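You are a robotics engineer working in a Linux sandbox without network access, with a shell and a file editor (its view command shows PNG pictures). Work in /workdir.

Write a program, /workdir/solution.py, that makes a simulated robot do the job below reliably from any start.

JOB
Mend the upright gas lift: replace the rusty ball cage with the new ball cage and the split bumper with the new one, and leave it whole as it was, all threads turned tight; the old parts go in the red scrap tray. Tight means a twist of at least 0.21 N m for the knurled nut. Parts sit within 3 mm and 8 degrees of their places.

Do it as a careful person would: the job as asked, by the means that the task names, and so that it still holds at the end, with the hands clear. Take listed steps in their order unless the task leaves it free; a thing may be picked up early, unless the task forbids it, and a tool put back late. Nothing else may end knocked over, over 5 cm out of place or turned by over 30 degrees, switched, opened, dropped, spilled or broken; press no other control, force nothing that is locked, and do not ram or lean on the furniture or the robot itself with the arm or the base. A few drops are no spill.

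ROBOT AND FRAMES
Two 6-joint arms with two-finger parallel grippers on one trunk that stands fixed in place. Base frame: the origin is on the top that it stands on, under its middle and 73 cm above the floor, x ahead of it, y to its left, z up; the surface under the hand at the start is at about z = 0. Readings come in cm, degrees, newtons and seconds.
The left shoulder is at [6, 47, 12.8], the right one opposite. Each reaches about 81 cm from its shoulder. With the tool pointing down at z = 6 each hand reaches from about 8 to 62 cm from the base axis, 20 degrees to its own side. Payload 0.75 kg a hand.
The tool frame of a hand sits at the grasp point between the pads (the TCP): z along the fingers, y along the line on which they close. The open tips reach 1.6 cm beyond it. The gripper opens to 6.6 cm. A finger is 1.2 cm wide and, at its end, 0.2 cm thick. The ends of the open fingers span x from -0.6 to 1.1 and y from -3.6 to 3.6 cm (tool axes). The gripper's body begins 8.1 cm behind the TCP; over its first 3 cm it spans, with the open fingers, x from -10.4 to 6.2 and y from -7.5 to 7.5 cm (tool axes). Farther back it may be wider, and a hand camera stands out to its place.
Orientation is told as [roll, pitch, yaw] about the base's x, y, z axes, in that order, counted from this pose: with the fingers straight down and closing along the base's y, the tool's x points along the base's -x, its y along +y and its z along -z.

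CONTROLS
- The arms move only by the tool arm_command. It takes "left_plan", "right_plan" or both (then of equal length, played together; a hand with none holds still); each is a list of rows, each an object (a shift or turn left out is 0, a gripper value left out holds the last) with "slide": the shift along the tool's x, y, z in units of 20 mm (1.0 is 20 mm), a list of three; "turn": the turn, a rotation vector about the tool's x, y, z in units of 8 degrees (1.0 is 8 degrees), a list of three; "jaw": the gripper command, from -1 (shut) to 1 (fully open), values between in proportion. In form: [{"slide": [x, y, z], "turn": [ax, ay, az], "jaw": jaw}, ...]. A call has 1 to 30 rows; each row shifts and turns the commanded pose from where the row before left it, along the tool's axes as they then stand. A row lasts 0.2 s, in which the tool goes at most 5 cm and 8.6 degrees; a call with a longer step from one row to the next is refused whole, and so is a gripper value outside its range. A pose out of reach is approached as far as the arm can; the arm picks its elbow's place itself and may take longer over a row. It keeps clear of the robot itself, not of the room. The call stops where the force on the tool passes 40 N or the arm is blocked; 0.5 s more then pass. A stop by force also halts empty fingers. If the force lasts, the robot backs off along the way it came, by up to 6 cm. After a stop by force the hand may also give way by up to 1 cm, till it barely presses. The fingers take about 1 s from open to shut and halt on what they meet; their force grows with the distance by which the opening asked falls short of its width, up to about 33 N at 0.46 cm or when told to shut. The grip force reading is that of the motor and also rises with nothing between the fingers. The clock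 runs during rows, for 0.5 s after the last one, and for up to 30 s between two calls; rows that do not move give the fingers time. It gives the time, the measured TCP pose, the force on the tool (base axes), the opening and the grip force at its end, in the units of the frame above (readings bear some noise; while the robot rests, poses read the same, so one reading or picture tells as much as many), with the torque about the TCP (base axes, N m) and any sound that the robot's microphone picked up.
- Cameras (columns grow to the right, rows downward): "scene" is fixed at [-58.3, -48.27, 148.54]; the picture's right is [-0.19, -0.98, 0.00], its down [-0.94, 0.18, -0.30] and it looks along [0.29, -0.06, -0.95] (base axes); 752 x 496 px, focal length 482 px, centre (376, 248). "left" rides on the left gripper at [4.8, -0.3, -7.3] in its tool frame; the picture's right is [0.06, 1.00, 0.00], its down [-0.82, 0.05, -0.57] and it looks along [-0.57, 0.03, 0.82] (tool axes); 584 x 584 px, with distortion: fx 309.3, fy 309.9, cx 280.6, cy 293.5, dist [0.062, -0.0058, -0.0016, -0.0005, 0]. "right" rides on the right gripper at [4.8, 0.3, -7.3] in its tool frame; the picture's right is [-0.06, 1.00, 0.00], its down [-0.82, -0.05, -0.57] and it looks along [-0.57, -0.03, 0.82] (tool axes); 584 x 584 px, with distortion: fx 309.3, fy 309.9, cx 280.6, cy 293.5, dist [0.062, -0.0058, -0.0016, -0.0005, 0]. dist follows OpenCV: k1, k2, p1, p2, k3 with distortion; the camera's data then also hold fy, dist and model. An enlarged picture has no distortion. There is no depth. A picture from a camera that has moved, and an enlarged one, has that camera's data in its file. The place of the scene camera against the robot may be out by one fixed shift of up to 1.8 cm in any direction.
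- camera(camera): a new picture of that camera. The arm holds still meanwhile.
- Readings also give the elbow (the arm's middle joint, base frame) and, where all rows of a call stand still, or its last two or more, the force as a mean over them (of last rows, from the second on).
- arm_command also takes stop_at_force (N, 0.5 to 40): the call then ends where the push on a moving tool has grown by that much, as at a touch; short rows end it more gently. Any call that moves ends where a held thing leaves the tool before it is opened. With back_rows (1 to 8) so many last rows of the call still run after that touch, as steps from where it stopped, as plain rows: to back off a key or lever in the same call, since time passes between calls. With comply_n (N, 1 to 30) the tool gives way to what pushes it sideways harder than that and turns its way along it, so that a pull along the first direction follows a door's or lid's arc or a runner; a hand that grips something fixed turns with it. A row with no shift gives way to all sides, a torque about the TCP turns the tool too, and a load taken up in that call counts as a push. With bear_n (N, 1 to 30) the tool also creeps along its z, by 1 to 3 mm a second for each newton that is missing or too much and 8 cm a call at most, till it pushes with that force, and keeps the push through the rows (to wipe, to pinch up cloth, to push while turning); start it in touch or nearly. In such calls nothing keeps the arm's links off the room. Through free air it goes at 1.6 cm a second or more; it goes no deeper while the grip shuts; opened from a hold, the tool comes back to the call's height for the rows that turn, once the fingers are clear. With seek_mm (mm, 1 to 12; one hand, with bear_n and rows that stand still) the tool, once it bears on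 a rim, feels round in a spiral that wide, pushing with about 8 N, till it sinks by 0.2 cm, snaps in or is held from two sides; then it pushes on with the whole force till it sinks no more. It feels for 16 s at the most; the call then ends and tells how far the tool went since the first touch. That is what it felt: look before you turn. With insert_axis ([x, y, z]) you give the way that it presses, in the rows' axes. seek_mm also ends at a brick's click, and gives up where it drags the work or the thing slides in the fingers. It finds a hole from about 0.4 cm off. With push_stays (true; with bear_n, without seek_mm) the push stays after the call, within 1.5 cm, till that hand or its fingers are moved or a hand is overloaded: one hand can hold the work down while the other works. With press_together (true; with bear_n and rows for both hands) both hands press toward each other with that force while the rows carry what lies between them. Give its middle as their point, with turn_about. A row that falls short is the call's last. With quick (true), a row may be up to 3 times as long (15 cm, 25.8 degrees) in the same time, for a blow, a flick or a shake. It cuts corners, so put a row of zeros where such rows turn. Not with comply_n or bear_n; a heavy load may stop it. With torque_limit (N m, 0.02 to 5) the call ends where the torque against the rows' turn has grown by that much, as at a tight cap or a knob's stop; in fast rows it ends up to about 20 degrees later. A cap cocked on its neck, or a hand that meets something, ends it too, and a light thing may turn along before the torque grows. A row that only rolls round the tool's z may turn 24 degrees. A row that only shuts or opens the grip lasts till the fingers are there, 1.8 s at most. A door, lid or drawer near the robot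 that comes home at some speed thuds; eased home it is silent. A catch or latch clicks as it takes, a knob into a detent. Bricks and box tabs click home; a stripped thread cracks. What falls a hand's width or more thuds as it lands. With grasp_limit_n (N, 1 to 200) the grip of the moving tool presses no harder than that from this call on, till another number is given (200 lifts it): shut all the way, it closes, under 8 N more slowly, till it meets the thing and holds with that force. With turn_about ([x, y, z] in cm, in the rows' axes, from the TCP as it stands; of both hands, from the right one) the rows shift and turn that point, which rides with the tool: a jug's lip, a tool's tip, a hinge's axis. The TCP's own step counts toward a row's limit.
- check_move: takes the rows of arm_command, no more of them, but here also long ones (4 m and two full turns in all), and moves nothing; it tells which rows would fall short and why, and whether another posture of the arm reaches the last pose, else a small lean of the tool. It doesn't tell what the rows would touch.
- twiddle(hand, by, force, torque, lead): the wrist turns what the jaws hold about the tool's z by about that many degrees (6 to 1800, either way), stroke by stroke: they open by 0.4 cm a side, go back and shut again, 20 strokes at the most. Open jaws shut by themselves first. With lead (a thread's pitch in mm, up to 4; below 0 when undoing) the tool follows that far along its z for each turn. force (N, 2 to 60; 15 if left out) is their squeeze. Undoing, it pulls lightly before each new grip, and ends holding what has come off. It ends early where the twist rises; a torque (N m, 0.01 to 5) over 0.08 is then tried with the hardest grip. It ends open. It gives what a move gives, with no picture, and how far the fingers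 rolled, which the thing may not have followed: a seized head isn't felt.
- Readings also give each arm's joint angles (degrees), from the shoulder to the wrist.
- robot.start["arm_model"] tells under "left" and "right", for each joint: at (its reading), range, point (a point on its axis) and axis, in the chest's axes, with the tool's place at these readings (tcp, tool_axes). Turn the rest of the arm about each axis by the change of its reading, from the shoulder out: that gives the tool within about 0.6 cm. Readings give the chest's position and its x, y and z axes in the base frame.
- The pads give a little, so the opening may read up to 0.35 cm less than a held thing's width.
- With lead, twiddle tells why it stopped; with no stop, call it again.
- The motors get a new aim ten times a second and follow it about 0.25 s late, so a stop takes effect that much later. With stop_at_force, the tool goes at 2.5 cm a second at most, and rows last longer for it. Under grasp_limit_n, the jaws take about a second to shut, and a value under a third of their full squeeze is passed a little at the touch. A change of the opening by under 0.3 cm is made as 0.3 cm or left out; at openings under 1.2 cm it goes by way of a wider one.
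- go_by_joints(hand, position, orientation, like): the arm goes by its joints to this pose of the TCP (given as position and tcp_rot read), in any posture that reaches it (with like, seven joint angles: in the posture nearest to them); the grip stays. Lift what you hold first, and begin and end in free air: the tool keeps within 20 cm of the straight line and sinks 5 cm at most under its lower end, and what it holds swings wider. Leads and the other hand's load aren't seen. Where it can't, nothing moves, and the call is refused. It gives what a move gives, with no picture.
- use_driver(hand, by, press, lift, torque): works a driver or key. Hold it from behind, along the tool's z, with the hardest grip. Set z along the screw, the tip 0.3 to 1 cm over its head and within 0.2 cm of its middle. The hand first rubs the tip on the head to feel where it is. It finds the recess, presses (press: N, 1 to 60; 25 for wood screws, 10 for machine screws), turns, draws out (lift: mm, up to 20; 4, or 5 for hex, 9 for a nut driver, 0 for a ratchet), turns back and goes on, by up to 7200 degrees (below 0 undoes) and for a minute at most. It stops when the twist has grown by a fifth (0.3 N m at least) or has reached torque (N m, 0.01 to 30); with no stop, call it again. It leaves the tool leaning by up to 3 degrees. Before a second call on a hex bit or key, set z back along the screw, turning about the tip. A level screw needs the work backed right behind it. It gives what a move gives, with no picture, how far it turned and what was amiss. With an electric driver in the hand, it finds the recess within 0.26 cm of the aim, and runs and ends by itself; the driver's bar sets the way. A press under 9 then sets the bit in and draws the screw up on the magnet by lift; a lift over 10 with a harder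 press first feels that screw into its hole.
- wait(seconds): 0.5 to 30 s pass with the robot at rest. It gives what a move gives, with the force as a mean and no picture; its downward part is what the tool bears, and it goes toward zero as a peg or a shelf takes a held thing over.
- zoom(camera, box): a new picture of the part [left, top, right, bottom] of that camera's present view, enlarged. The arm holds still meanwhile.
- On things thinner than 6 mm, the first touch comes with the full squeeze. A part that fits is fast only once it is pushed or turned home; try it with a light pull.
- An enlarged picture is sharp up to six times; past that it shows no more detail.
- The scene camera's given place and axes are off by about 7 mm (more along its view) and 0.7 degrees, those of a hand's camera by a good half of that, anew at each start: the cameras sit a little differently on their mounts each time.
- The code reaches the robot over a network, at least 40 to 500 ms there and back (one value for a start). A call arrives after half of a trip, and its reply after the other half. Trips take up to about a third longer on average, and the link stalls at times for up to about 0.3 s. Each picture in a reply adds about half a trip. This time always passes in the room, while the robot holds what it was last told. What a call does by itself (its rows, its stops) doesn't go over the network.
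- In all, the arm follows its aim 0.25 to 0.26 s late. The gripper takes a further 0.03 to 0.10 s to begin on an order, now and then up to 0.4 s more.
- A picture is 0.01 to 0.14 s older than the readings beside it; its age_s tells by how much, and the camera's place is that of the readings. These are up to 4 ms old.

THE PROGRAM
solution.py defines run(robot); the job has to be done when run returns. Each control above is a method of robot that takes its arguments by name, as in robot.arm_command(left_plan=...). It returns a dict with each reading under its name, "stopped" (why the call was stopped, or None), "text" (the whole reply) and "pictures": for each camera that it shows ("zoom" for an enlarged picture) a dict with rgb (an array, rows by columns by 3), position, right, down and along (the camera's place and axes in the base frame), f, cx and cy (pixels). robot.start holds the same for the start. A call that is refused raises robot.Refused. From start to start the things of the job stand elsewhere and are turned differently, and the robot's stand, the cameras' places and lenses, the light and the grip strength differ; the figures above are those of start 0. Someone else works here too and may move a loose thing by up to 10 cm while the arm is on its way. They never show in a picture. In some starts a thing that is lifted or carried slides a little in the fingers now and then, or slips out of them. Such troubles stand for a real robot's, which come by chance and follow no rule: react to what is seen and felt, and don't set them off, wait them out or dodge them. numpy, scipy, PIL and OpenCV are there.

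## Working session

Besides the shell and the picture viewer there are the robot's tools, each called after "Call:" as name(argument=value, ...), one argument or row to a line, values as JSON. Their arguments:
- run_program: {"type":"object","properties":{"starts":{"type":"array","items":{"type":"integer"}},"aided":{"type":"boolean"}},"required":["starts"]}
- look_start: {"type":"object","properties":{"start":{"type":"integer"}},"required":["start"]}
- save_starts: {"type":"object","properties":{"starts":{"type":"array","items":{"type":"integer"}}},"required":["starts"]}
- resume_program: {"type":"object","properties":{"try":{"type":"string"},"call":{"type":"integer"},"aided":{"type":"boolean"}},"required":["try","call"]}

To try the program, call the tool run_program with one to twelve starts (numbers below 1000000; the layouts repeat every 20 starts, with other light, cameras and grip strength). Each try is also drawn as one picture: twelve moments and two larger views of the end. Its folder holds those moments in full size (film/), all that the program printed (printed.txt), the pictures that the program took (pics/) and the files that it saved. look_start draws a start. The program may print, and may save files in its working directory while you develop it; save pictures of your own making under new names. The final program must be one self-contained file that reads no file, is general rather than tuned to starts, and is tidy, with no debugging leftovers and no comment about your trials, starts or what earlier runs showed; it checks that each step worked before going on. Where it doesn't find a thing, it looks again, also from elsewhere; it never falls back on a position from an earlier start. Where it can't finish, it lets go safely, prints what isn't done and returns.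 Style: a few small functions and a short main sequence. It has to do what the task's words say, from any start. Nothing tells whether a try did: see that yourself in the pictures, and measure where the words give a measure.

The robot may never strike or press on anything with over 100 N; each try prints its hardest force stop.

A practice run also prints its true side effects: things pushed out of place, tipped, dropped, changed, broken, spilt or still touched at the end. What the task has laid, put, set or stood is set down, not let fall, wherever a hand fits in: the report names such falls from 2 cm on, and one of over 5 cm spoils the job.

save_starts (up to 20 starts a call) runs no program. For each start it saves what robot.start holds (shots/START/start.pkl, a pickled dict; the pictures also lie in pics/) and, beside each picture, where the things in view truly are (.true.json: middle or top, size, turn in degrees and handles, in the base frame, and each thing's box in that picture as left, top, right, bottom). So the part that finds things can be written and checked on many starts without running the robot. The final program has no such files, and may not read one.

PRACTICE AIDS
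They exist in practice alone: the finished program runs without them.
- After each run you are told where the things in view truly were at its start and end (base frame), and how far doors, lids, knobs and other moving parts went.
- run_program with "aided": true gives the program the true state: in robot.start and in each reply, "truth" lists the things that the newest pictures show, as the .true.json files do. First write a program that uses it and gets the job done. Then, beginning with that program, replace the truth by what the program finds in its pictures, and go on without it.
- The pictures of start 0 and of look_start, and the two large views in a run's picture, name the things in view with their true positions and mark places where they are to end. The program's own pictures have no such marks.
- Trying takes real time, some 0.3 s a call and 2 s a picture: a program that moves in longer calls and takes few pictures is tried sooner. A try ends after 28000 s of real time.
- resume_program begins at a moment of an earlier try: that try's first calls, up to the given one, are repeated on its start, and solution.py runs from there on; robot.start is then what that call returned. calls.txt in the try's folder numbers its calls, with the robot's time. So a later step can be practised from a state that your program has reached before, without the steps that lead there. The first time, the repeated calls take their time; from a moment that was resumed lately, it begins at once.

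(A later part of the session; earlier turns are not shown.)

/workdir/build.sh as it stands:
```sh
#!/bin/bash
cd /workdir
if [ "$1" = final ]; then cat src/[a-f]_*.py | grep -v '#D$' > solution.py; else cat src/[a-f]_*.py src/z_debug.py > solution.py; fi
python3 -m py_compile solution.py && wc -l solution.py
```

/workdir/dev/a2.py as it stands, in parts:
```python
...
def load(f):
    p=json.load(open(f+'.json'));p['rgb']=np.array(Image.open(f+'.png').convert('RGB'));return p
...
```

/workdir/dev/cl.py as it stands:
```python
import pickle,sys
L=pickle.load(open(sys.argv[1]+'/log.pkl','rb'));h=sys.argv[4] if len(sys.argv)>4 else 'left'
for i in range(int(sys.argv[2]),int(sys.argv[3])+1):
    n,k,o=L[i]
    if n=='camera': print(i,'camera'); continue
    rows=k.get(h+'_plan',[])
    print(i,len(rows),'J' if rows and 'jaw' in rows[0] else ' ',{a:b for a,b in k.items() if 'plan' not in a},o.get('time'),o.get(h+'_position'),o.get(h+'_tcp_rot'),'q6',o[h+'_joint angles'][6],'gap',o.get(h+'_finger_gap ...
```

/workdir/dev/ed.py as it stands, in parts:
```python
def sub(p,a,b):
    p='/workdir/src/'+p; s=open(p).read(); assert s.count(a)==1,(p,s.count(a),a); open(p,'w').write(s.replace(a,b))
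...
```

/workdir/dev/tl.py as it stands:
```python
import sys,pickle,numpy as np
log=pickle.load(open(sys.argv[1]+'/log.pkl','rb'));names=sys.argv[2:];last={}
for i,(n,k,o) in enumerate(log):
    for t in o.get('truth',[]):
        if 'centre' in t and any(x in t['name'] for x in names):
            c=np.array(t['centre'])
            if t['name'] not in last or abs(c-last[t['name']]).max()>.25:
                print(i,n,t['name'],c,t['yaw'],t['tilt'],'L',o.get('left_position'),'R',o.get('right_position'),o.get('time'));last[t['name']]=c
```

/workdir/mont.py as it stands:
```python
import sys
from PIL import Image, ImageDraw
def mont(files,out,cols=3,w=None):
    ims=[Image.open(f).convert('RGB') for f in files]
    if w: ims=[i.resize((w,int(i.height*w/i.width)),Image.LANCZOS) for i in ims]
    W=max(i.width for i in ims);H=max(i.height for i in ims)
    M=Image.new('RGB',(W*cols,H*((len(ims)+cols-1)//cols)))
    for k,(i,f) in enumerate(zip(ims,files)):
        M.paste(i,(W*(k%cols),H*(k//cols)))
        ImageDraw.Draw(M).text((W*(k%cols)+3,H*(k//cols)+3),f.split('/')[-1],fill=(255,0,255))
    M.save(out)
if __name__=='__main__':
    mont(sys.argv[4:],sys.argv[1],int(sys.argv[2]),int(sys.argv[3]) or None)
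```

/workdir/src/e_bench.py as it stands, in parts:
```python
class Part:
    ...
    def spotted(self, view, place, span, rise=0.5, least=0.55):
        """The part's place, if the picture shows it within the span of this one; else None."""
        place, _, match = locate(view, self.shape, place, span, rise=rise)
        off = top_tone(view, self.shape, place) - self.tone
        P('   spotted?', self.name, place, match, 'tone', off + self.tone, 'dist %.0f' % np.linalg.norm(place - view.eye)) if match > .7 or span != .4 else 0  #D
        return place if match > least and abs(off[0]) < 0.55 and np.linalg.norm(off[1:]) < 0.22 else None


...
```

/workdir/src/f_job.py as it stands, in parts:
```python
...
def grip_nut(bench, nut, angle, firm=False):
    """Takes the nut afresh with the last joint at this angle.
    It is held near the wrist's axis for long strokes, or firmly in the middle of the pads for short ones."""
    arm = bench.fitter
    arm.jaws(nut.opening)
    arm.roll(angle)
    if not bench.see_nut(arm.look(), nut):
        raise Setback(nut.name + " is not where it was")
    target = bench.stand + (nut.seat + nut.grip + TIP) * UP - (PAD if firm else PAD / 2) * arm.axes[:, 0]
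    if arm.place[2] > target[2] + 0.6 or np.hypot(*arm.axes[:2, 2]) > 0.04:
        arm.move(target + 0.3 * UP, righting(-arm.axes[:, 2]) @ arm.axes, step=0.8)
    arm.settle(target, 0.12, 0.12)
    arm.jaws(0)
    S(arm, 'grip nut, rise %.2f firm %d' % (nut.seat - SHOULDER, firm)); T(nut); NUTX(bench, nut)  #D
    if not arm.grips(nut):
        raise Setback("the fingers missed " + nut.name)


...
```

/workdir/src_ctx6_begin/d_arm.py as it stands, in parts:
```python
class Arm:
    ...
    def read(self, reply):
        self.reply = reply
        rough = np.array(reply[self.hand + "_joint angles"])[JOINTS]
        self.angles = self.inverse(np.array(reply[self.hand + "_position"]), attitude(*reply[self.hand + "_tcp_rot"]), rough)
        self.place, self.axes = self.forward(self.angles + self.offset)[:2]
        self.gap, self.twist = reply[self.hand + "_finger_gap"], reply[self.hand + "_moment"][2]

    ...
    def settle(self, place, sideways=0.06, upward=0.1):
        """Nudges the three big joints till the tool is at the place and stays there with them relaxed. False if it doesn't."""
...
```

```bash
cd /workdir && cat > /tmp/e5.py <<'E'
exec(open('/workdir/dev/ed.py').read())
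sub('f_job.py','arm.settle(target, 0.12, 0.12)','arm.settle(target, 0.065, 0.14)')
sub('e_bench.py','abs(off[0]) < 0.55','-0.6 < off[0] < 0.9')
sub('e_bench.py','''"""The part's place, if the picture shows it within the span of this one; else None."""''','''"""The part's place, if the picture shows it within the span of this one; else None. It may glint."""''')
E
python3 /tmp/e5.py; cat > dev/slides.py <<'E'
import re,sys,glob,numpy as np
num=lambda s:[float(x) for x in re.findall(r'-?\d+\.?\d*',s)]
for r in sys.argv[1:]:
  for d in sorted(glob.glob('runs/%s_*'%r)):
    prev=None;out=[];mv=[]
    for l in open(d+'/out.txt'):
        if l.startswith(('shut','STEP','lined','grip nut')): prev=None; on=l.startswith('lined')
        if 'not where it was' in l or 'not in the scrap' in l: mv.append(l.split(' ',2)[2][4:16])
        if l.startswith('   held') and not on:
            v=num(l)
            if v[5]<.6: continue
            if prev and np.linalg.norm(np.subtract(v[:3],prev[:3]))>.12: out.append('%s %s'%(l.split('[')[0][12:],np.subtract(v[:4],prev[:4]).round(2)))
            prev=v
    print(d[5:],out,mv[:2])
E
python3 dev/slides.py 019 020 022 024 029 030
```

```text
019_start1 [] []
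019_start10 [] []
019_start2 [] ['new ball cag']
019_start3 [] []
019_start5 ['split bumper  [-0.02 -0.01  0.99  0.21]'] ['new ball cag', 'new ball cag']
019_start6 ['new bumper  [0.   0.   0.17 0.05]'] []
019_start7 [] ['lower washer', 'new ball cag']
019_start9 [] []
020_start1 [] ['split bumper']
020_start11 [] []
020_start13 ['outer tube  [ 0.02  0.01  0.19 -0.08]'] []
020_start14 [] []
020_start15 [] []
020_start16 [] []
020_start17 [] ['lower washer']
020_start18 [] []
020_start19 [] []
020_start5 [] []
022_start16 [] []
022_start17 [] []
022_start20 [] []
022_start21 [] []
022_start22 [] []
022_start23 [] ['new bumper i', 'new bumper i']
022_start24 [] ['lower washer']
022_start25 [] ['lower washer']
022_start26 [] []
022_start27 ['knurled nut  [-0.26  0.    0.06  0.79]', 'outer tube  [-0.1   0.11  0.03  0.5 ]'] []
022_start28 ['outer tube  [ 0.03 -0.02  0.17 -0.2 ]'] []
022_start29 [] []
024_start108 [] []
029_start200 [] []
029_start201 [] ['split bumper']
029_start202 [] []
029_start203 [] []
029_start204 [] []
029_start205 ['knurled nut  [ 0.03  0.01  0.18 -3.14]'] []
029_start206 [] ['stand is not', 'stand is not']
029_start207 [] []
029_start208 [] []
029_start209 ['knurled nut  [-0.19  0.    0.12  4.63]'] []
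029_start210 [] []
029_start211 [] ['new bumper i', 'outer tube i']
030_start212 [] []
030_start213 [] []
030_start214 [] []
030_start215 [] []
030_start217 [] []
030_start218 [] []
030_start219 [] []
030_start221 [] []
030_start222 [] ['lower washer', 'lower washer']
030_start300 [] ['lower washer']
030_start301 [] ['split bumper']
030_start302 [] []
```

```bash
cd /workdir && ./build.sh
```

```text
1321 solution.py
```

Call:
run_program(
  starts=[222,233,232,303,304,305,306,307,308,309,310,311],
  aided=true,
)

```text
start 222: the program ran to its end; ended at 749 s after 351 calls; force stops 0; side effects: none; picture: runs/031_start222/film.png
truly, at the start (base frame, cm): new bumper middle [26.5, -6.0, 2.9], turned -90.0 degrees; new ball cage middle [26.5, 1.0, 2.4], turned -90.0 degrees; outer tube middle [30.5, 14.0, 12.6], turned -90.0 degrees; knurled nut middle [30.5, 14.0, 18.6], turned -90.0 degrees; red scrap tray top [35.8, -4.1, 1.6], turned -99.0 degrees; piston stand middle [30.5, 14.0, 10.3], turned -90.0 degrees; red scrap tray middle [35.8, -4.1, 2.7], turned -99.0 degrees; repair kit board middle [33.5, 14.0, 1.4], turned -90.0 degrees; gas lift leaflet middle [60.7, 15.9, 13.3], turned -90.0 degrees
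truly, at the end (base frame, cm): new bumper middle [26.5, -6.0, 2.9], turned -90.0 degrees; new ball cage middle [26.5, 1.0, 2.4], turned -90.0 degrees; bearing washer middle [30.5, 14.1, 17.2], turned -89.0 degrees; outer tube middle [26.7, 50.7, 3.0], turned -9.0 degrees; knurled nut middle [32.2, 26.8, 1.9], turned -24.0 degrees; red scrap tray top [35.8, -4.1, 1.6], turned -99.0 degrees; piston stand middle [30.5, 14.1, 10.3], turned -89.0 degrees; repair kit board middle [33.5, 14.0, 1.4], turned -90.0 degrees; red scrap tray middle [35.8, -4.1, 2.7], turned -99.0 degrees
Stopped, as the outer tube cannot be found. Not done: take off the outer tube, take off the upper washer, take off the rusty ball cage, scrap the rusty ball cage, take off the lower washer, take off the split bumper, scrap the split bumper, put on the new bumper, put on the lower washer, put on the new ball cage, put on the upper washer, put on the outer tube, screw on the knurled nut, scrap the rusty ball cage, scrap the split bumper

start 233: the program ran to its end; ended at 1424 s after 892 calls; force stops 0; side effects: none; picture: runs/031_start233/film.png
truly, at the start (base frame, cm): new bumper middle [26.5, -11.0, 2.9], turned -90.0 degrees; new ball cage middle [26.5, -4.0, 2.4], turned -90.0 degrees; outer tube middle [30.5, 9.0, 12.6], turned -90.0 degrees; knurled nut middle [30.5, 9.0, 18.6], turned -90.0 degrees; red scrap tray top [38.5, -10.0, 1.6], turned -90.0 degrees; piston stand middle [30.5, 9.0, 10.3], turned -90.0 degrees; red scrap tray middle [38.5, -10.0, 2.7], turned -90.0 degrees; repair kit board middle [33.5, 9.0, 1.4], turned -90.0 degrees; gas lift leaflet middle [62.0, 4.6, 13.3], turned -91.0 degrees
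truly, at the end (base frame, cm): outer tube middle [30.1, 9.2, 12.6], turned -91.0 degrees; knurled nut middle [30.1, 9.3, 18.6], turned -46.0 degrees; rusty ball cage middle [37.8, -7.6, 2.0], turned -91.0 degrees; split bumper middle [37.8, -11.8, 2.5], turned 87.0 degrees; red scrap tray top [38.5, -9.9, 1.6], turned -90.0 degrees; piston stand middle [30.1, 9.3, 10.3], turned -92.0 degrees; repair kit board middle [33.5, 9.1, 1.4], turned -90.0 degrees; red scrap tray middle [38.5, -9.9, 2.7], turned -90.0 degrees

start 232: the program ran to its end; ended at 784 s after 443 calls; force stops 0; side effects: gl cage old was dropped, not set down; picture: runs/031_start232/film.png
truly, at the start (base frame, cm): new bumper middle [26.5, -6.0, 2.9], turned -90.0 degrees; new ball cage middle [26.5, 1.0, 2.4], turned -90.0 degrees; outer tube middle [30.5, 14.0, 12.6], turned -90.0 degrees; knurled nut middle [30.5, 14.0, 18.6], turned -90.0 degrees; red scrap tray top [38.5, -5.0, 1.6], turned -90.0 degrees; piston stand middle [30.5, 14.0, 10.3], turned -90.0 degrees; red scrap tray middle [38.5, -5.0, 2.7], turned -90.0 degrees; repair kit board middle [33.5, 14.0, 1.4], turned -90.0 degrees; gas lift leaflet middle [61.2, 12.0, 13.3], turned -91.0 degrees
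truly, at the end (base frame, cm): new bumper middle [26.5, -6.0, 2.9], turned -90.0 degrees; bearing washer middle [30.4, 14.1, 15.8], turned -90.0 degrees; new ball cage middle [26.5, 1.0, 2.4], turned -90.0 degrees; bearing washer middle [32.9, 32.5, 1.5], turned -49.0 degrees; outer tube middle [24.7, 42.8, 6.6], turned -89.0 degrees; knurled nut middle [32.6, 27.0, 1.9], turned -67.0 degrees; rusty ball cage middle [37.8, -0.4, 2.8], turned 0.0 degrees; split bumper middle [30.4, 14.1, 14.6], turned -90.0 degrees; red scrap tray top [38.5, -5.0, 1.6], turned -90.0 degrees; piston stand middle [30.4, 14.1, 10.3], turned -90.0 degrees; repair kit board middle [33.5, 14.0, 1.4], turned -90.0 degrees; red scrap tray middle [38.5, -5.0, 2.7], turned -90.0 degrees
Stopped, as the rusty ball cage cannot be found. Not done: scrap the rusty ball cage, take off the lower washer, take off the split bumper, scrap the split bumper, put on the new bumper, put on the lower washer, put on the new ball cage, put on the upper washer, put on the outer tube, screw on the knurled nut, scrap the rusty ball cage, scrap the split bumper

start 303: the program ran to its end; ended at 1165 s after 825 calls; force stops 0; side effects: none; picture: runs/031_start303/film.png
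truly, at the start (base frame, cm): new bumper middle [26.5, -6.0, 2.9], turned -90.0 degrees; new ball cage middle [26.5, 1.0, 2.4], turned -90.0 degrees; outer tube middle [30.5, 14.0, 12.6], turned -90.0 degrees; knurled nut middle [30.5, 14.0, 18.6], turned -90.0 degrees; red scrap tray top [38.5, -5.0, 1.6], turned -90.0 degrees; piston stand middle [30.5, 14.0, 10.3], turned -90.0 degrees; red scrap tray middle [38.5, -5.0, 2.7], turned -90.0 degrees; repair kit board middle [33.5, 14.0, 1.4], turned -90.0 degrees; gas lift leaflet middle [60.2, 15.8, 13.3], turned -92.0 degrees
truly, at the end (base frame, cm): outer tube middle [30.2, 14.4, 12.6], turned -88.0 degrees; knurled nut middle [30.2, 14.3, 18.6], turned -44.0 degrees; rusty ball cage middle [37.9, -2.7, 2.0], turned -106.0 degrees; split bumper middle [37.9, -6.5, 2.5], turned -160.0 degrees; red scrap tray top [38.4, -4.9, 1.6], turned -90.0 degrees; piston stand middle [30.2, 14.3, 10.3], turned -91.0 degrees; repair kit board middle [33.4, 14.1, 1.4], turned -90.0 degrees; red scrap tray middle [38.4, -4.9, 2.7], turned -90.0 degrees

start 304: the program ran to its end; ended at 1019 s after 696 calls; force stops 0; side effects: none; picture: runs/031_start304/film.png
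truly, at the start (base frame, cm): new bumper middle [26.5, -6.0, 2.9], turned -90.0 degrees; new ball cage middle [26.5, 1.0, 2.4], turned -90.0 degrees; outer tube middle [30.5, 14.0, 12.6], turned -90.0 degrees; knurled nut middle [30.5, 14.0, 18.6], turned -90.0 degrees; red scrap tray top [38.5, -5.0, 1.6], turned -90.0 degrees; piston stand middle [30.5, 14.0, 10.3], turned -90.0 degrees; repair kit board middle [33.5, 14.0, 1.4], turned -90.0 degrees; gas lift leaflet middle [60.8, 12.8, 13.3], turned -89.0 degrees; red scrap tray middle [38.5, -5.0, 2.7], turned -90.0 degrees
truly, at the end (base frame, cm): outer tube middle [30.3, 14.2, 12.6], turned -92.0 degrees; knurled nut middle [30.3, 14.2, 18.6], turned -49.0 degrees; rusty ball cage middle [38.0, -2.5, 2.0], turned -89.0 degrees; split bumper middle [37.8, -6.9, 2.5], turned -86.0 degrees; red scrap tray top [38.4, -4.5, 1.6], turned -90.0 degrees; piston stand middle [30.3, 14.2, 10.3], turned -91.0 degrees; repair kit board middle [33.5, 14.1, 1.4], turned -90.0 degrees; red scrap tray middle [38.4, -4.5, 2.7], turned -90.0 degrees

start 305: the program ran to its end; ended at 1089 s after 748 calls; force stops 0; side effects: none; picture: runs/031_start305/film.png
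truly, at the start (base frame, cm): new bumper middle [26.5, -6.0, 2.9], turned -90.0 degrees; new ball cage middle [26.5, 1.0, 2.4], turned -90.0 degrees; outer tube middle [30.5, 14.0, 12.6], turned -90.0 degrees; knurled nut middle [30.5, 14.0, 18.6], turned -90.0 degrees; red scrap tray top [38.5, -5.0, 1.6], turned -90.0 degrees; piston stand middle [30.5, 14.0, 10.3], turned -90.0 degrees; repair kit board middle [33.5, 14.0, 1.4], turned -90.0 degrees; red scrap tray middle [38.5, -5.0, 2.7], turned -90.0 degrees; gas lift leaflet middle [60.9, 14.9, 13.3], turned -91.0 degrees
truly, at the end (base frame, cm): outer tube middle [30.4, 14.3, 12.6], turned -91.0 degrees; knurled nut middle [30.3, 14.3, 18.6], turned -33.0 degrees; rusty ball cage middle [37.7, -2.2, 2.0], turned -88.0 degrees; split bumper middle [37.8, -6.7, 2.5], turned -86.0 degrees; red scrap tray top [38.4, -4.4, 1.6], turned -90.0 degrees; piston stand middle [30.3, 14.3, 10.3], turned -90.0 degrees; repair kit board middle [33.5, 14.1, 1.4], turned -90.0 degrees; red scrap tray middle [38.4, -4.4, 2.7], turned -90.0 degrees

start 306: the program ran to its end; ended at 1042 s after 706 calls; force stops 0; side effects: none; picture: runs/031_start306/film.png
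truly, at the start (base frame, cm): new bumper middle [26.5, -6.0, 2.9], turned -90.0 degrees; new ball cage middle [26.5, 1.0, 2.4], turned -90.0 degrees; outer tube middle [30.5, 14.0, 12.6], turned -90.0 degrees; knurled nut middle [30.5, 14.0, 18.6], turned -90.0 degrees; red scrap tray top [38.5, -5.0, 1.6], turned -90.0 degrees; piston stand middle [30.5, 14.0, 10.3], turned -90.0 degrees; red scrap tray middle [38.5, -5.0, 2.7], turned -90.0 degrees; repair kit board middle [33.5, 14.0, 1.4], turned -90.0 degrees; gas lift leaflet middle [61.0, 9.1, 13.3], turned -88.0 degrees
truly, at the end (base frame, cm): bearing washer middle [30.4, 14.1, 17.2], turned -40.0 degrees; outer tube middle [24.7, 43.0, 6.6], turned -84.0 degrees; knurled nut middle [32.4, 27.2, 1.9], turned -24.0 degrees; rusty ball cage middle [37.8, -2.8, 2.0], turned -88.0 degrees; split bumper middle [37.7, -6.8, 2.5], turned -86.0 degrees; red scrap tray top [38.4, -5.0, 1.6], turned -90.0 degrees; piston stand middle [30.4, 14.1, 10.3], turned -88.0 degrees; repair kit board middle [33.5, 14.0, 1.4], turned -90.0 degrees; red scrap tray middle [38.4, -5.0, 2.7], turned -90.0 degrees
Stopped, as the outer tube lies askew in the fingers. Not done: put on the outer tube, screw on the knurled nut, scrap the rusty ball cage, scrap the split bumper

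start 307: the program ran to its end; ended at 1039 s after 748 calls; force stops 0; side effects: none; picture: runs/031_start307/film.png
truly, at the start (base frame, cm): new bumper middle [26.5, -6.0, 2.9], turned -90.0 degrees; new ball cage middle [26.5, 1.0, 2.4], turned -90.0 degrees; outer tube middle [30.5, 14.0, 12.6], turned -90.0 degrees; knurled nut middle [30.5, 14.0, 18.6], turned -90.0 degrees; red scrap tray top [38.5, -5.0, 1.6], turned -90.0 degrees; piston stand middle [30.5, 14.0, 10.3], turned -90.0 degrees; red scrap tray middle [38.5, -5.0, 2.7], turned -90.0 degrees; repair kit board middle [33.5, 14.0, 1.4], turned -90.0 degrees; gas lift leaflet middle [61.9, 14.9, 13.3], turned -90.0 degrees
truly, at the end (base frame, cm): outer tube middle [30.1, 14.3, 12.6], turned -93.0 degrees; knurled nut middle [30.1, 14.2, 18.6], turned -36.0 degrees; rusty ball cage middle [38.0, -2.8, 2.0], turned -88.0 degrees; split bumper middle [37.8, -6.7, 2.5], turned -91.0 degrees; red scrap tray top [38.5, -5.0, 1.6], turned -90.0 degrees; piston stand middle [30.1, 14.2, 10.3], turned -93.0 degrees; repair kit board middle [33.5, 14.0, 1.4], turned -90.0 degrees; red scrap tray middle [38.5, -5.0, 2.7], turned -90.0 degrees

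start 308: the program ran to its end; ended at 1006 s after 677 calls; force stops 0; side effects: none; picture: runs/031_start308/film.png
truly, at the start (base frame, cm): new bumper middle [26.5, -6.0, 2.9], turned -90.0 degrees; new ball cage middle [26.5, 1.0, 2.4], turned -90.0 degrees; outer tube middle [30.5, 14.0, 12.6], turned -90.0 degrees; knurled nut middle [30.5, 14.0, 18.6], turned -90.0 degrees; red scrap tray top [38.5, -5.0, 1.6], turned -90.0 degrees; piston stand middle [30.5, 14.0, 10.3], turned -90.0 degrees; red scrap tray middle [38.5, -5.0, 2.7], turned -90.0 degrees; repair kit board middle [33.5, 14.0, 1.4], turned -90.0 degrees; gas lift leaflet middle [60.3, 13.0, 13.3], turned -88.0 degrees
truly, at the end (base frame, cm): outer tube middle [30.3, 14.3, 12.6], turned -93.0 degrees; knurled nut middle [30.3, 14.3, 18.6], turned -35.0 degrees; rusty ball cage middle [38.0, -2.9, 2.0], turned -89.0 degrees; split bumper middle [38.0, -6.9, 2.5], turned -90.0 degrees; red scrap tray top [38.5, -4.9, 1.6], turned -90.0 degrees; piston stand middle [30.3, 14.3, 10.3], turned -91.0 degrees; repair kit board middle [33.5, 14.1, 1.4], turned -90.0 degrees; red scrap tray middle [38.5, -4.9, 2.7], turned -90.0 degrees

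start 309: the program ran to its end; ended at 1130 s after 793 calls; force stops 0; side effects: none; picture: runs/031_start309/film.png
truly, at the start (base frame, cm): new bumper middle [26.5, -6.0, 2.9], turned -90.0 degrees; new ball cage middle [26.5, 1.0, 2.4], turned -90.0 degrees; outer tube middle [30.5, 14.0, 12.6], turned -90.0 degrees; knurled nut middle [30.5, 14.0, 18.6], turned -90.0 degrees; red scrap tray top [38.5, -5.0, 1.6], turned -90.0 degrees; piston stand middle [30.5, 14.0, 10.3], turned -90.0 degrees; repair kit board middle [33.5, 14.0, 1.4], turned -90.0 degrees; red scrap tray middle [38.5, -5.0, 2.7], turned -90.0 degrees; gas lift leaflet middle [60.7, 12.7, 13.3], turned -90.0 degrees
truly, at the end (base frame, cm): outer tube middle [29.6, 14.0, 12.6], turned -100.0 degrees; knurled nut middle [29.6, 14.1, 18.6], turned -43.0 degrees; rusty ball cage middle [37.4, -2.4, 2.0], turned -90.0 degrees; split bumper middle [37.4, -6.9, 2.5], turned -91.0 degrees; red scrap tray top [38.4, -4.4, 1.6], turned -90.0 degrees; piston stand middle [29.6, 14.1, 10.3], turned -99.0 degrees; repair kit board middle [33.5, 14.0, 1.4], turned -90.0 degrees; red scrap tray middle [38.4, -4.4, 2.7], turned -90.0 degrees

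start 310: the program ran to its end; ended at 1303 s after 820 calls; force stops 0; side effects: none; picture: runs/031_start310/film.png
truly, at the start (base frame, cm): new bumper middle [26.5, -11.0, 2.9], turned -90.0 degrees; new ball cage middle [26.5, -4.0, 2.4], turned -90.0 degrees; outer tube middle [30.5, 9.0, 12.6], turned -90.0 degrees; knurled nut middle [30.5, 9.0, 18.6], turned -90.0 degrees; red scrap tray top [38.5, -10.0, 1.6], turned -90.0 degrees; piston stand middle [30.5, 9.0, 10.3], turned -90.0 degrees; red scrap tray middle [38.5, -10.0, 2.7], turned -90.0 degrees; repair kit board middle [33.5, 9.0, 1.4], turned -90.0 degrees; gas lift leaflet middle [60.7, 0.5, 13.3], turned -89.0 degrees
truly, at the end (base frame, cm): outer tube middle [30.4, 9.2, 12.6], turned -92.0 degrees; knurled nut middle [30.4, 9.2, 18.6], turned -34.0 degrees; rusty ball cage middle [38.0, -7.8, 2.0], turned 101.0 degrees; split bumper middle [38.1, -11.8, 2.5], turned -89.0 degrees; red scrap tray top [38.6, -9.9, 1.6], turned -90.0 degrees; piston stand middle [30.4, 9.2, 10.3], turned -90.0 degrees; repair kit board middle [33.5, 9.0, 1.4], turned -90.0 degrees; red scrap tray middle [38.6, -9.9, 2.7], turned -90.0 degrees

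start 311: the program ran to its end; ended at 1022 s after 748 calls; force stops 0; side effects: none; picture: runs/031_start311/film.png
truly, at the start (base frame, cm): new bumper middle [26.5, -11.0, 2.9], turned -90.0 degrees; new ball cage middle [26.5, -4.0, 2.4], turned -90.0 degrees; outer tube middle [30.5, 9.0, 12.6], turned -90.0 degrees; knurled nut middle [30.5, 9.0, 18.6], turned -90.0 degrees; red scrap tray top [38.5, -10.0, 1.6], turned -90.0 degrees; red scrap tray middle [38.5, -10.0, 2.7], turned -90.0 degrees; piston stand middle [30.5, 9.0, 10.3], turned -90.0 degrees; repair kit board middle [33.5, 9.0, 1.4], turned -90.0 degrees; gas lift leaflet middle [61.0, 2.6, 13.3], turned -90.0 degrees
truly, at the end (base frame, cm): outer tube middle [30.1, 9.1, 12.6], turned -100.0 degrees; knurled nut middle [30.0, 9.1, 18.6], turned -53.0 degrees; rusty ball cage middle [37.7, -7.8, 2.0], turned -89.0 degrees; split bumper middle [37.8, -11.9, 2.5], turned 111.0 degrees; red scrap tray top [38.4, -9.8, 1.6], turned -90.0 degrees; piston stand middle [30.0, 9.1, 10.3], turned -94.0 degrees; red scrap tray middle [38.4, -9.8, 2.7], turned -90.0 degrees; repair kit board middle [33.5, 9.1, 1.4], turned -90.0 degrees
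```

```bash
cd /workdir && for d in runs/031_*; do echo == $d; grep -E "FAULT|SETBACK|END" $d/out.txt | cut -c1-150 | head -7; done; awk '/STEP take_off the outer/,/cannot be found/' runs/031_start222/out.txt | cut -c1-170 | head -30;  python3 dev/tl.py runs/031_start222 "outer tube" | cut -c1-160 | tail -14
```

```text
== runs/031_start222
SETBACK #156 stopped in row 6 (left hand): the held thing left the tool; the commanded pose is now the measured one
SETBACK #196 the outer tube cannot be found
SETBACK #232 the outer tube cannot be found
SETBACK #272 the outer tube cannot be found
SETBACK #308 the outer tube cannot be found
SETBACK #348 the outer tube cannot be found
END t703 15
== runs/031_start232
FAULT set_down
SETBACK #246 the rusty ball cage has left the fingers
SETBACK #283 the rusty ball cage cannot be found
SETBACK #323 the rusty ball cage cannot be found
SETBACK #360 the rusty ball cage cannot be found
SETBACK #400 the rusty ball cage cannot be found
SETBACK #437 the rusty ball cage cannot be found
== runs/031_start233
FAULT set_down
SETBACK #165 the knurled nut has left the fingers
END t1404 0
== runs/031_start303
SETBACK #601 the outer tube sticks on the rod
END t1147 0
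== runs/031_start304
END t1001 0
== runs/031_start305
SETBACK #371 the new bumper does not go home
END t1070 0
== runs/031_start306
SETBACK #144 stopped in row 10 (left hand): the held thing left the tool; the commanded pose is now the measured one
SETBACK #670 the outer tube sticks on the rod
SETBACK #673 the outer tube lies askew in the fingers
SETBACK #677 the outer tube lies askew in the fingers
SETBACK #681 the outer tube lies askew in the fingers
SETBACK #685 the outer tube lies askew in the fingers
SETBACK #689 the outer tube lies askew in the fingers
== runs/031_start307
END t1021 0
== runs/031_start308
END t988 0
== runs/031_start309
END t1113 0
== runs/031_start310
SETBACK #333 the new bumper is not where it was
END t1284 0
== runs/031_start311
END t1004 0
STEP take_off the outer tube
   stand [30.4 13.61 1.2 ] 0.87
   on top the outer tube -0.05
shut the outer tube #150 t278 l [30.59 13.64 16.22] [ 0.4 0.4 -0.3] gap 4.97 F [-3.4, 5.7, 0.5] Mz 0.02
      truth [([30.5, 14.1, 12.6], -89.0, 0)] stand [([30.5, 14.1, 10.3], -89.0, 0)]
      off [-0.11 0.03 0.02]
   held the outer tube [ 0.07 -0.06 8.98] lean [0.56 0.41] 0.95 1 0
   held the outer tube [ 0.06 -0.06 8.98] lean [0.57 0.4 ] 0.95 1 0
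   stand [30.38 13.51 1.19] 0.80
  #156 arm_command STOPPED stopped in row 6 (left hand): the held thing left the tool; the commanded pose is now the measured one
  #156 arm_command {'heard': 'thud'}
SETBACK #156 stopped in row 6 (left hand): the held thing left the tool; the commanded pose is now the measured one
   stand [30.45 13.63 1.15] 0.88
   on top the outer tube -3.05
STEP take_off the outer tube
SETBACK #196 the outer tube cannot be found
STEP take_off the outer tube
SETBACK #232 the outer tube cannot be found
STEP take_off the outer tube
SETBACK #272 the outer tube cannot be found
STEP take_off the outer tube
SETBACK #308 the outer tube cannot be found
STEP take_off the outer tube
SETBACK #348 the outer tube cannot be found
0 start outer tube [30.5 14.  12.6] -90.0 0 L [28.95, 20.47, 26.89] R [28.59, -2.68, 27.08] 0.0
151 arm_command outer tube [30.5 14.  25.9] -89.0 0 L [30.84, 14.08, 29.33] R [21.6, -34.73, 27.14] 284.1
153 arm_command outer tube [30.5 19.7 26. ] -89.0 0 L [30.83, 19.83, 29.45] R [21.6, -34.73, 27.14] 287.0
155 arm_command outer tube [23.1 43.1 25.9] -89.0 0 L [23.24, 43.31, 29.52] R [21.6, -34.73, 27.14] 291.5
156 arm_command outer tube [26.7 50.7  3. ] -9.0 98 L [23.35, 43.18, 16.11] R [21.6, -34.73, 27.14] 294.1
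```

```bash
cd /workdir && awk '/STEP take_off the outer/,/STEP take_off the upper/' runs/031_start306/out.txt | cut -c1-170 | head -20; awk '/STEP put_on the outer/,/END/' runs/031_start306/out.txt | cut -c1-170 | head -36
```

```text
STEP take_off the outer tube
   stand [30.69 14.37 1.08] 0.87
   on top the outer tube -0.10
shut the outer tube #138 t222 l [31. 14.29 16.09] [ 0.4 0.3 -0.1] gap 4.97 F [-1.2, 0.5, -0.1] Mz -0.03
      truth [([30.5, 14.2, 12.6], -88.0, 0)] stand [([30.5, 14.2, 10.3], -88.0, 0)]
      off [ 0.01 -0.08 0.01]
   held the outer tube [ 0.27 -0.1 8.93] lean [0.35 0.66] 0.95 1 0
   held the outer tube [ 0.26 -0.11 8.93] lean [0.39 0.75] 0.96 1 0
   stand [30.72 14.36 1.16] 0.80
  #144 arm_command STOPPED stopped in row 10 (left hand): the held thing left the tool; the commanded pose is now the measured one
SETBACK #144 stopped in row 10 (left hand): the held thing left the tool; the commanded pose is now the measured one
   stand [30.72 14.35 1.09] 0.85
   on top the outer tube -3.55
STEP take_off the outer tube
   spotted? the outer tube [23.44 43.15 0.97] 0.95 tone [-1.03 0.11 0.26] dist 33
STEP take_off the upper washer
STEP put_on the outer tube
   spotted? the outer tube [23.5 43.06 1.05] 0.72 tone [-1.21 0.13 0.28] dist 24
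   spotted? the outer tube [23.48 43.03 1.09] 0.78 tone [-1.26 0.13 0.28] dist 21
shut the outer tube #477 t734 l [23.76 43.02 9.92] [-0.2 0.6 0.1] gap 4.95 F [5.2, 0.0, 0.1] Mz -0.04
      truth [([23.5, 42.9, 6.6], -87.0, 0)] stand [([30.5, 14.2, 10.3], -88.0, 0)]
      off [-0.02 -0.01 0.02]
   held the outer tube [0.16 0.03 8.83] lean [ 1.03 -0.32] 0.99 1 0
   held the outer tube [0.18 0.03 8.82] lean [ 0.94 -0.29] 0.97 1 0
   stand [30.73 14.35 1.04] 0.71
   held the outer tube [0.18 0.03 8.82] lean [ 0.91 -0.31] 0.96 1 0
   stand [30.79 14.32 1.16] 0.28
   stand [29.17 13.89 0.7 ] 0.57
   held the outer tube [-0.02 0.05 8.82] lean [ 2.36 -0.43] 0.93 1 0
   stand [29.4 13.81 0.7 ] 0.13
   stand [27.72 12.35 0.57] 0.32
   stand [27.72 12.35 0.59] 0.29
lined up 1 #490 t752 l [29.51 13.93 27.86] [-0.1 0.9 0.2] gap 4.95 F [4.5, -3.9, -1.6] Mz 0.00
      truth [([29.1, 13.8, 24.5], -87.0, 2)] stand [([30.5, 14.2, 10.3], -88.0, 0)]
     lower 17.64 [0. 0.] [-0.09 0.13 0.52] [6.7, -11.5, 7.0]
     lower 17.64 [0. 0.] [-0.09 0.12 0.52] [6.8, -9.2, 8.2]
     lower 17.64 [0.1 0. ] [ 0.1 -0.06 -0.05] [8.8, -11.9, 4.0]
     lower 16.95 [0. 0.] [0.01 0.03 0.1 ] [7.6, -12.1, 4.7]
     lower 16.25 [0. 0.] [-0.02 0.1 0.42] [6.4, -10.4, 6.6]
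     lower 16.25 [0. 0.] [-0.06 0.04 0.44] [7.0, -9.5, 5.8]
     lower 16.25 [0.1 0. ] [-0.06 0.16 0.39] [8.4, -10.2, 6.0]
     lower 15.56 [0. 0.] [-0.32 0.11 0.94] [1.8, -3.5, 14.8]
     lower 15.56 [0. 0.] [-0.04 0.14 0.91] [5.9, -7.2, 8.4]
     lower 15.56 [0.1 0. ] [-0.12 0.12 0.8 ] [4.8, -8.1, 8.6]
     lower 15.56 [0. 0.1] [-0.05 0.14 0.49] [7.6, -8.7, 5.5]
     lower 15.56 [-0.1 0. ] [-0.03 0.15 0.46] [6.1, -8.6, 7.3]
     lower 15.56 [ 0. -0.1] [0.12 0.12 0.3 ] [6.7, -10.4, 3.7]
     lower 14.86 [0. 0.] [0.14 0.1 0.2 ] [8.7, -11.3, 3.5]
     lower 14.16 [0. 0.] [0.15 0.11 0.21] [9.0, -10.3, 2.6]
     lower 13.47 [0. 0.] [0.21 0.11 0.25] [4.7, -3.8, 0.7]
     lower 12.77 [0. 0.] [0.28 0.19 0.31] [7.6, -6.9, 6.5]
     lower 12.07 [0. 0.] [0.25 0.3 0.98] [4.9, -3.2, 11.2]
```

```bash
cd /workdir && python3 dev/cl.py runs/031_start222 150 158 | cut -c1-200; python3 dev/cl.py runs/031_start306 138 146 | cut -c1-200; python3 - <<'E'
import pickle
for r,i in (('031_start222',156),('031_start306',144)):
    L=pickle.load(open('runs/%s/log.pkl'%r,'rb'))
    for j in (i-1,i):
        print([round(x['slide'][2]*2,2) for x in L[j][1]['left_plan']], L[j][2]['left_grip_force'],[(t['centre'],t['yaw'],t['tilt']) for t in L[j][2]['truth'] if t['name']=='outer tube' and 'centre' in t])
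E
awk '/SETBACK #670/,/SETBACK #677/' runs/031_start306/out.txt | cut -c1-170; grep -B3 "SETBACK #670" runs/031_start306/out.txt | cut -c1-170; ls runs/031_start306/dbg | tail -30 | tr '\n' ' '
```

```text
150 1 J {'grasp_limit_n': 200} 277.9 [30.86, 14.32, 15.97] [2.8, 0.0, -1.9] q6 51.9 gap 4.97 F [-3.4, 5.7, 0.5] M [-0.04, -0.1, 0.02] [([32.2, 26.8, 1.9], -24.0), ([30.5, 14.1, 10.3], -89.0)] 
151 26   {} 284.1 [30.84, 14.08, 29.33] [2.9, 0.1, -0.7] q6 52.5 gap 4.97 F [-7.5, 10.8, -11.4] M [-0.04, -0.1, -0.1] [([32.2, 26.8, 1.9], -24.0), ([30.5, 14.1, 10.3], -89.0)] 
152 camera
153 6   {} 287.0 [30.83, 19.83, 29.45] [2.7, 0.7, -1.1] q6 46.8 gap 4.97 F [7.3, -10.2, 2.8] M [0.11, -0.05, 0.09] [([32.2, 26.8, 1.9], -24.0), ([30.5, 14.1, 10.3], -89.0)] 
154 camera
155 13   {} 291.5 [23.24, 43.31, 29.52] [2.0, 1.0, -0.9] q6 12.5 gap 4.97 F [4.0, -3.6, 2.6] M [-0.02, -0.09, 0.12] [([32.2, 26.8, 1.9], -24.0), ([30.5, 14.1, 10.3], -89.0)] 
156 9   {} 294.1 [23.35, 43.18, 16.11] [2.1, 1.5, -1.3] q6 13.3 gap 0.0 F [-0.7, 0.6, -0.1] M [0.03, 0.09, 0.02] [([32.2, 26.8, 1.9], -24.0), ([30.5, 14.1, 10.3], -89.0)] stopped in row 6 (left hand):
157 1 J {'grasp_limit_n': 200} 295.9 [23.36, 43.17, 16.11] [2.1, 1.5, -1.3] q6 13.3 gap 4.0 F [-1.3, -0.2, 1.2] M [0.05, 0.09, -0.01] [([32.2, 26.8, 1.9], -24.0), ([30.5, 14.1, 10.3], -89.0)] 
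158 6   {} 298.1 [23.34, 43.24, 18.36] [2.6, 1.0, -1.6] q6 13.3 gap 4.0 F [0.1, 1.8, -5.5] M [-0.05, -0.05, -0.07] [([32.2, 26.8, 1.9], -24.0), ([30.5, 14.1, 10.3], -89.0)] 
138 1 J {'grasp_limit_n': 200} 221.8 [30.75, 14.09, 16.14] [0.0, 1.1, 2.5] q6 54.9 gap 4.97 F [-1.2, 0.5, -0.1] M [0.17, 0.07, -0.03] [([32.4, 27.2, 1.9], -24.0), ([30.5, 14.2, 10.3], -88.0)] 
139 26   {} 227.8 [30.83, 14.1, 29.53] [0.3, 1.1, 2.1] q6 54.9 gap 4.97 F [-7.3, 10.0, -11.7] M [-0.04, -0.02, -0.1] [([32.4, 27.2, 1.9], -24.0), ([30.5, 14.2, 10.3], -88.0)] 
140 camera
141 6   {} 230.1 [30.76, 19.77, 29.62] [0.3, 1.3, 2.2] q6 49.6 gap 4.97 F [8.3, -10.1, 3.9] M [0.08, 0.07, 0.14] [([32.4, 27.2, 1.9], -24.0), ([30.5, 14.2, 10.3], -88.0)] 
142 camera
143 13   {} 234.1 [23.52, 42.77, 29.74] [-0.8, 0.3, 1.9] q6 14.8 gap 4.97 F [5.2, -3.3, 2.3] M [-0.08, -0.14, 0.15] [([32.4, 27.2, 1.9], -24.0), ([30.5, 14.2, 10.3], -88.0)] 
144 10   {} 237.4 [23.81, 42.53, 14.63] [-0.7, 0.6, 2.8] q6 15.7 gap 0.0 F [1.1, 1.4, -0.4] M [-0.06, 0.05, -0.1] [([32.4, 27.2, 1.9], -24.0), ([30.5, 14.2, 10.3], -88.0)] stopped in row 10 (left hand
145 1 J {'grasp_limit_n': 200} 239.0 [23.81, 42.5, 14.61] [-0.8, 0.7, 2.9] q6 15.7 gap 4.0 F [-2.4, 1.4, -0.4] M [0.04, -0.1, -0.03] [([32.4, 27.2, 1.9], -24.0), ([30.5, 14.2, 10.3], -88.0)] 
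146 6   {} 240.9 [23.74, 42.31, 16.81] [-0.8, 0.4, 2.8] q6 16.4 gap 4.0 F [0.2, 0.1, -5.3] M [-0.08, -0.05, -0.02] [([32.4, 27.2, 1.9], -24.0), ([30.5, 14.2, 10.3], -88.0)] 
[0.23, 0.11, 0.11, 0.12, 0.12, 0.13, 0.13, 0.13, 0.13, 0.07, 0.05, 0.02, 0.0] 33.1 [([23.1, 43.1, 25.9], -89.0, 0)]
[2.52, 2.49, 2.49, 2.84, 2.48, 1.24, 0.87, 0.37, 0.0] 22.9 [([26.7, 50.7, 3.0], -9.0, 98)]
[0.11, 0.02, 0.03, 0.02, 0.02, 0.03, 0.03, 0.02, 0.02, 0.01, 0.0, 0.0, 0.0] 33.5 [([23.3, 42.9, 26.2], -88.0, 1)]
[2.08, 2.15, 2.15, 2.15, 2.52, 2.15, 1.08, 0.75, 0.32, 0.0] 25.3 [([23.5, 43.0, 6.6], -87.0, 0)]
SETBACK #670 the outer tube sticks on the rod
STEP put_on the outer tube
   held the outer tube [-0.05 0.06 8.82] lean [ 2.65 -0.43] 0.29 1 0
   held the outer tube [-0.13 0.05 9.69] lean [ 3.2 -0.43] 0.34 21 0
   held the outer tube [0.13 0.03 8.89] lean [16.29 -0.41] 0.35 21 -15
   held the outer tube [-0.04 0.12 7.85] lean [-12.69 -0.42] 0.28 21 15
   held the outer tube [ 0.04 0.02 12.56] lean [30.1 -0.36] 0.31 21 -30
   held the outer tube [ 0.22 0.08 10.17] lean [-27.06 -0.38] 0.33 21 30
SETBACK #673 the outer tube lies askew in the fingers
STEP put_on the outer tube
   held the outer tube [-0.06 0.06 8.77] lean [ 2.6 -0.43] 0.27 1 0
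   held the outer tube [-0.08 0.07 9.03] lean [ 2.7 -0.44] 0.33 21 0
   held the outer tube [0.07 0.06 9.72] lean [16.7 -0.41] 0.33 21 -15
   held the outer tube [0.1 0.09 8.49] lean [-12.67 -0.42] 0.30 21 15
   held the outer tube [0.02 0.04 8.27] lean [30.41 -0.37] 0.29 21 -30
   held the outer tube [-0. 0.16 9.56] lean [-27.18 -0.38] 0.30 21 30
SETBACK #677 the outer tube lies askew in the fingers
     lower 12.07 [ 0. -0.1] [-0.18 0.32 1.33] [3.3, -3.6, 11.8]
   unsettled [0.07 0.01 0.02]
      truth [([29.5, 13.8, 19.9], -84.0, 14)] stand [([30.4, 14.1, 10.3], -88.0, 0)]
SETBACK #670 the outer tube sticks on the rod
381.jpg 385.jpg 389.jpg 392.jpg 394.jpg 400.jpg 403.jpg 405.jpg 408.jpg 411.jpg 415.jpg 418.jpg 422.jpg 425.jpg 427.jpg 436.jpg 439.jpg 441.jpg 445.jpg 455.jpg 461.jpg 463.jpg 467.jpg 471.jpg 473.jpg 479.jpg 482.jpg 484.jpg 490.jpg bare.png 
```

```bash
cd /workdir && ls runs/031_start306/pics | grep png | tail -14 | tr '\n' ' '; python3 - <<'E'
import pickle
L=pickle.load(open('runs/031_start306/log.pkl','rb'))
m=L[0][2]['arm_model']['left']; print(m['range'],m['at'],m['point'],m['axis'])
m=L[0][2]['arm_model']['right']; print(m['range'],m['at'],m['axis'])
for j in range(668,704):
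    print(j,L[j][0],L[j][2].get('left_position'),L[j][2].get('left_finger_gap'),[(t['centre'],t['yaw'],t['tilt']) for t in L[j][2].get('truth',[]) if t['name']=='outer tube' and 'centre' in t])
print([t for t in L[672][2]['truth'] if t['name']=='outer tube'])
E
ls runs/031_start222/pics | grep png | tail -75 | head -18 | tr '\n' ' '
```

```text
512_left.png 516_left.png 520_left.png 522_left.png 528_left.png 532_left.png 534_left.png 540_left.png 728_left.png 732_left.png 736_left.png 740_left.png 744_left.png 749_left.png [[-175.0, 175.0], [-104.0, 70.0], [0.0, 0.0], [2.0, 178.0], [-175.0, 175.0], [-105.0, 126.0], [-175.0, 175.0]] [37.7, -4.74, 0.01, 87.69, -0.14, 98.31, 37.39] [[6.0, 47.0, -4.8], [6.0, 47.0, 0.0], [6.0, 47.0, 0.0], [8.73, 44.89, 30.39], [24.44, 32.75, 32.85], [32.29, 26.68, 34.07], [32.12, 26.84, 23.6]] [[0.0, 0.0, -1.0], [0.6115, 0.7912, 0.0], [0.0, 0.0, 0.0], [0.6115, 0.7912, 0.0], [-0.7852, 0.6069, -0.1227], [0.6113, 0.7914, 0.0025], [0.0159, -0.0154, 0.9998]]
[[-175.0, 175.0], [-104.0, 70.0], [0.0, 0.0], [2.0, 178.0], [-175.0, 175.0], [-105.0, 126.0], [-175.0, 175.0]] [61.91, 28.26, 0.0, 41.77, 0.11, 111.36, 61.23] [[0.0, 0.0, 1.0], [-0.8822, 0.4709, 0.0], [0.0, 0.0, 0.0], [-0.8822, 0.4709, 0.0], [0.4426, 0.8292, 0.3415], [-0.8825, 0.4703, 0.0018], [-0.013, -0.0206, -0.9997]]
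668 arm_command [29.18, 13.71, 23.25] 4.93 [([29.5, 13.8, 19.9], -84.0, 14)]
669 arm_command [29.18, 13.71, 23.25] 4.93 [([29.5, 13.8, 19.9], -84.0, 14)]
670 arm_command [29.18, 13.71, 23.25] 4.93 [([29.5, 13.8, 19.9], -84.0, 14)]
671 arm_command [28.65, 13.5, 29.08] 4.93 [([29.0, 13.6, 25.7], -85.0, 13)]
672 arm_command [29.0, 19.04, 29.41] 4.93 [([29.2, 19.1, 26.0], -85.0, 12)]
673 camera None None [([29.2, 19.1, 26.0], -85.0, 12)]
674 arm_command [28.76, 18.99, 31.34] 4.93 [([29.0, 19.1, 28.0], -84.0, 12)]
675 arm_command [28.99, 19.19, 31.37] 4.93 [([29.2, 19.3, 28.0], -85.0, 12)]
676 arm_command [29.17, 19.31, 29.32] 4.93 [([29.4, 19.4, 25.9], -84.0, 12)]
677 camera None None [([29.4, 19.4, 25.9], -84.0, 12)]
678 arm_command [29.1, 19.35, 31.32] 4.93 [([29.4, 19.5, 28.0], -84.0, 12)]
679 arm_command [29.13, 19.35, 31.32] 4.93 [([29.4, 19.5, 28.0], -85.0, 12)]
680 arm_command [29.29, 19.27, 29.25] 4.93 [([29.5, 19.4, 25.9], -84.0, 12)]
681 camera None None [([29.5, 19.4, 25.9], -84.0, 12)]
682 arm_command [29.21, 19.26, 31.23] 4.93 [([29.5, 19.4, 27.9], -84.0, 12)]
683 arm_command [29.17, 19.29, 31.25] 4.93 [([29.4, 19.4, 27.9], -84.0, 12)]
684 arm_command [29.2, 19.32, 29.39] 4.93 [([29.5, 19.4, 26.0], -84.0, 12)]
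685 camera None None [([29.5, 19.4, 26.0], -84.0, 12)]
686 arm_command [29.15, 19.4, 31.34] 4.93 [([29.4, 19.5, 28.0], -84.0, 12)]
687 arm_command [29.17, 19.38, 31.33] 4.93 [([29.4, 19.5, 28.0], -84.0, 12)]
688 arm_command [29.22, 19.33, 29.36] 4.93 [([29.5, 19.4, 26.0], -84.0, 12)]
689 camera None None [([29.5, 19.4, 26.0], -84.0, 12)]
690 arm_command [29.18, 19.32, 31.34] 4.93 [([29.4, 19.4, 28.0], -84.0, 12)]
691 arm_command [23.05, 42.57, 31.55] 4.93 [([23.3, 42.8, 28.2], -84.0, 12)]
692 arm_command [23.35, 42.51, 14.14] 4.93 [([23.5, 42.8, 10.8], -85.0, 12)]
693 camera None None [([23.5, 42.8, 10.8], -85.0, 12)]
694 arm_command [23.3, 42.63, 13.5] 4.93 [([23.5, 42.9, 10.2], -84.0, 12)]
695 arm_command [23.41, 42.63, 13.08] 4.93 [([23.6, 42.9, 9.7], -84.0, 12)]
696 arm_command [23.32, 42.68, 12.51] 4.93 [([23.5, 42.9, 9.2], -84.0, 12)]
697 arm_command [23.33, 42.68, 12.08] 4.93 [([23.5, 42.9, 8.7], -85.0, 12)]
698 arm_command [23.4, 42.67, 11.53] 4.93 [([23.6, 42.9, 8.2], -84.0, 12)]
699 arm_command [23.32, 42.58, 11.1] 4.93 [([23.5, 42.8, 7.7], -84.0, 12)]
700 arm_command [23.37, 42.68, 10.52] 4.93 [([23.6, 42.9, 7.2], -84.0, 12)]
701 arm_command [23.59, 42.71, 10.3] 4.93 [([23.7, 42.9, 7.0], -84.0, 10)]
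702 arm_command [24.02, 42.74, 10.21] 4.93 [([24.0, 43.0, 6.9], -84.0, 7)]
703 arm_command [23.43, 42.46, 9.65] 6.43 [([24.6, 42.9, 6.6], -84.0, 1)]
[{'name': 'outer tube', 'centre': [29.2, 19.1, 26.0], 'size': [5.0, 5.0, 10.8], 'yaw': -85.0, 'tilt': 12, 'foot_top_z': [20.2, 31.9]}]
185_left.png 187_left.png 195_left.png 199_left.png 201_left.png 203_left.png 205_left.png 209_left.png 211_left.png 213_left.png 219_right.png 221_right.png 224_right.png 227_right.png 230_right.png 232_right.png 235_right.png 239_right.png 
```

```bash
cd /workdir && python3 mont.py m.png 3 520 runs/031_start222/pics/{185,187,195,199,201,203,205,209,211}_left.png; ls runs/029_start211/pics | grep png | tail -62 | head -12 | tr '\n' ' '
```

```text
723_right.png 725_right.png 728_right.png 731_right.png 733_right.png 735_right.png 740_right.png 742_right.png 745_right.png 748_right.png 751_right.png 753_right.png 
```

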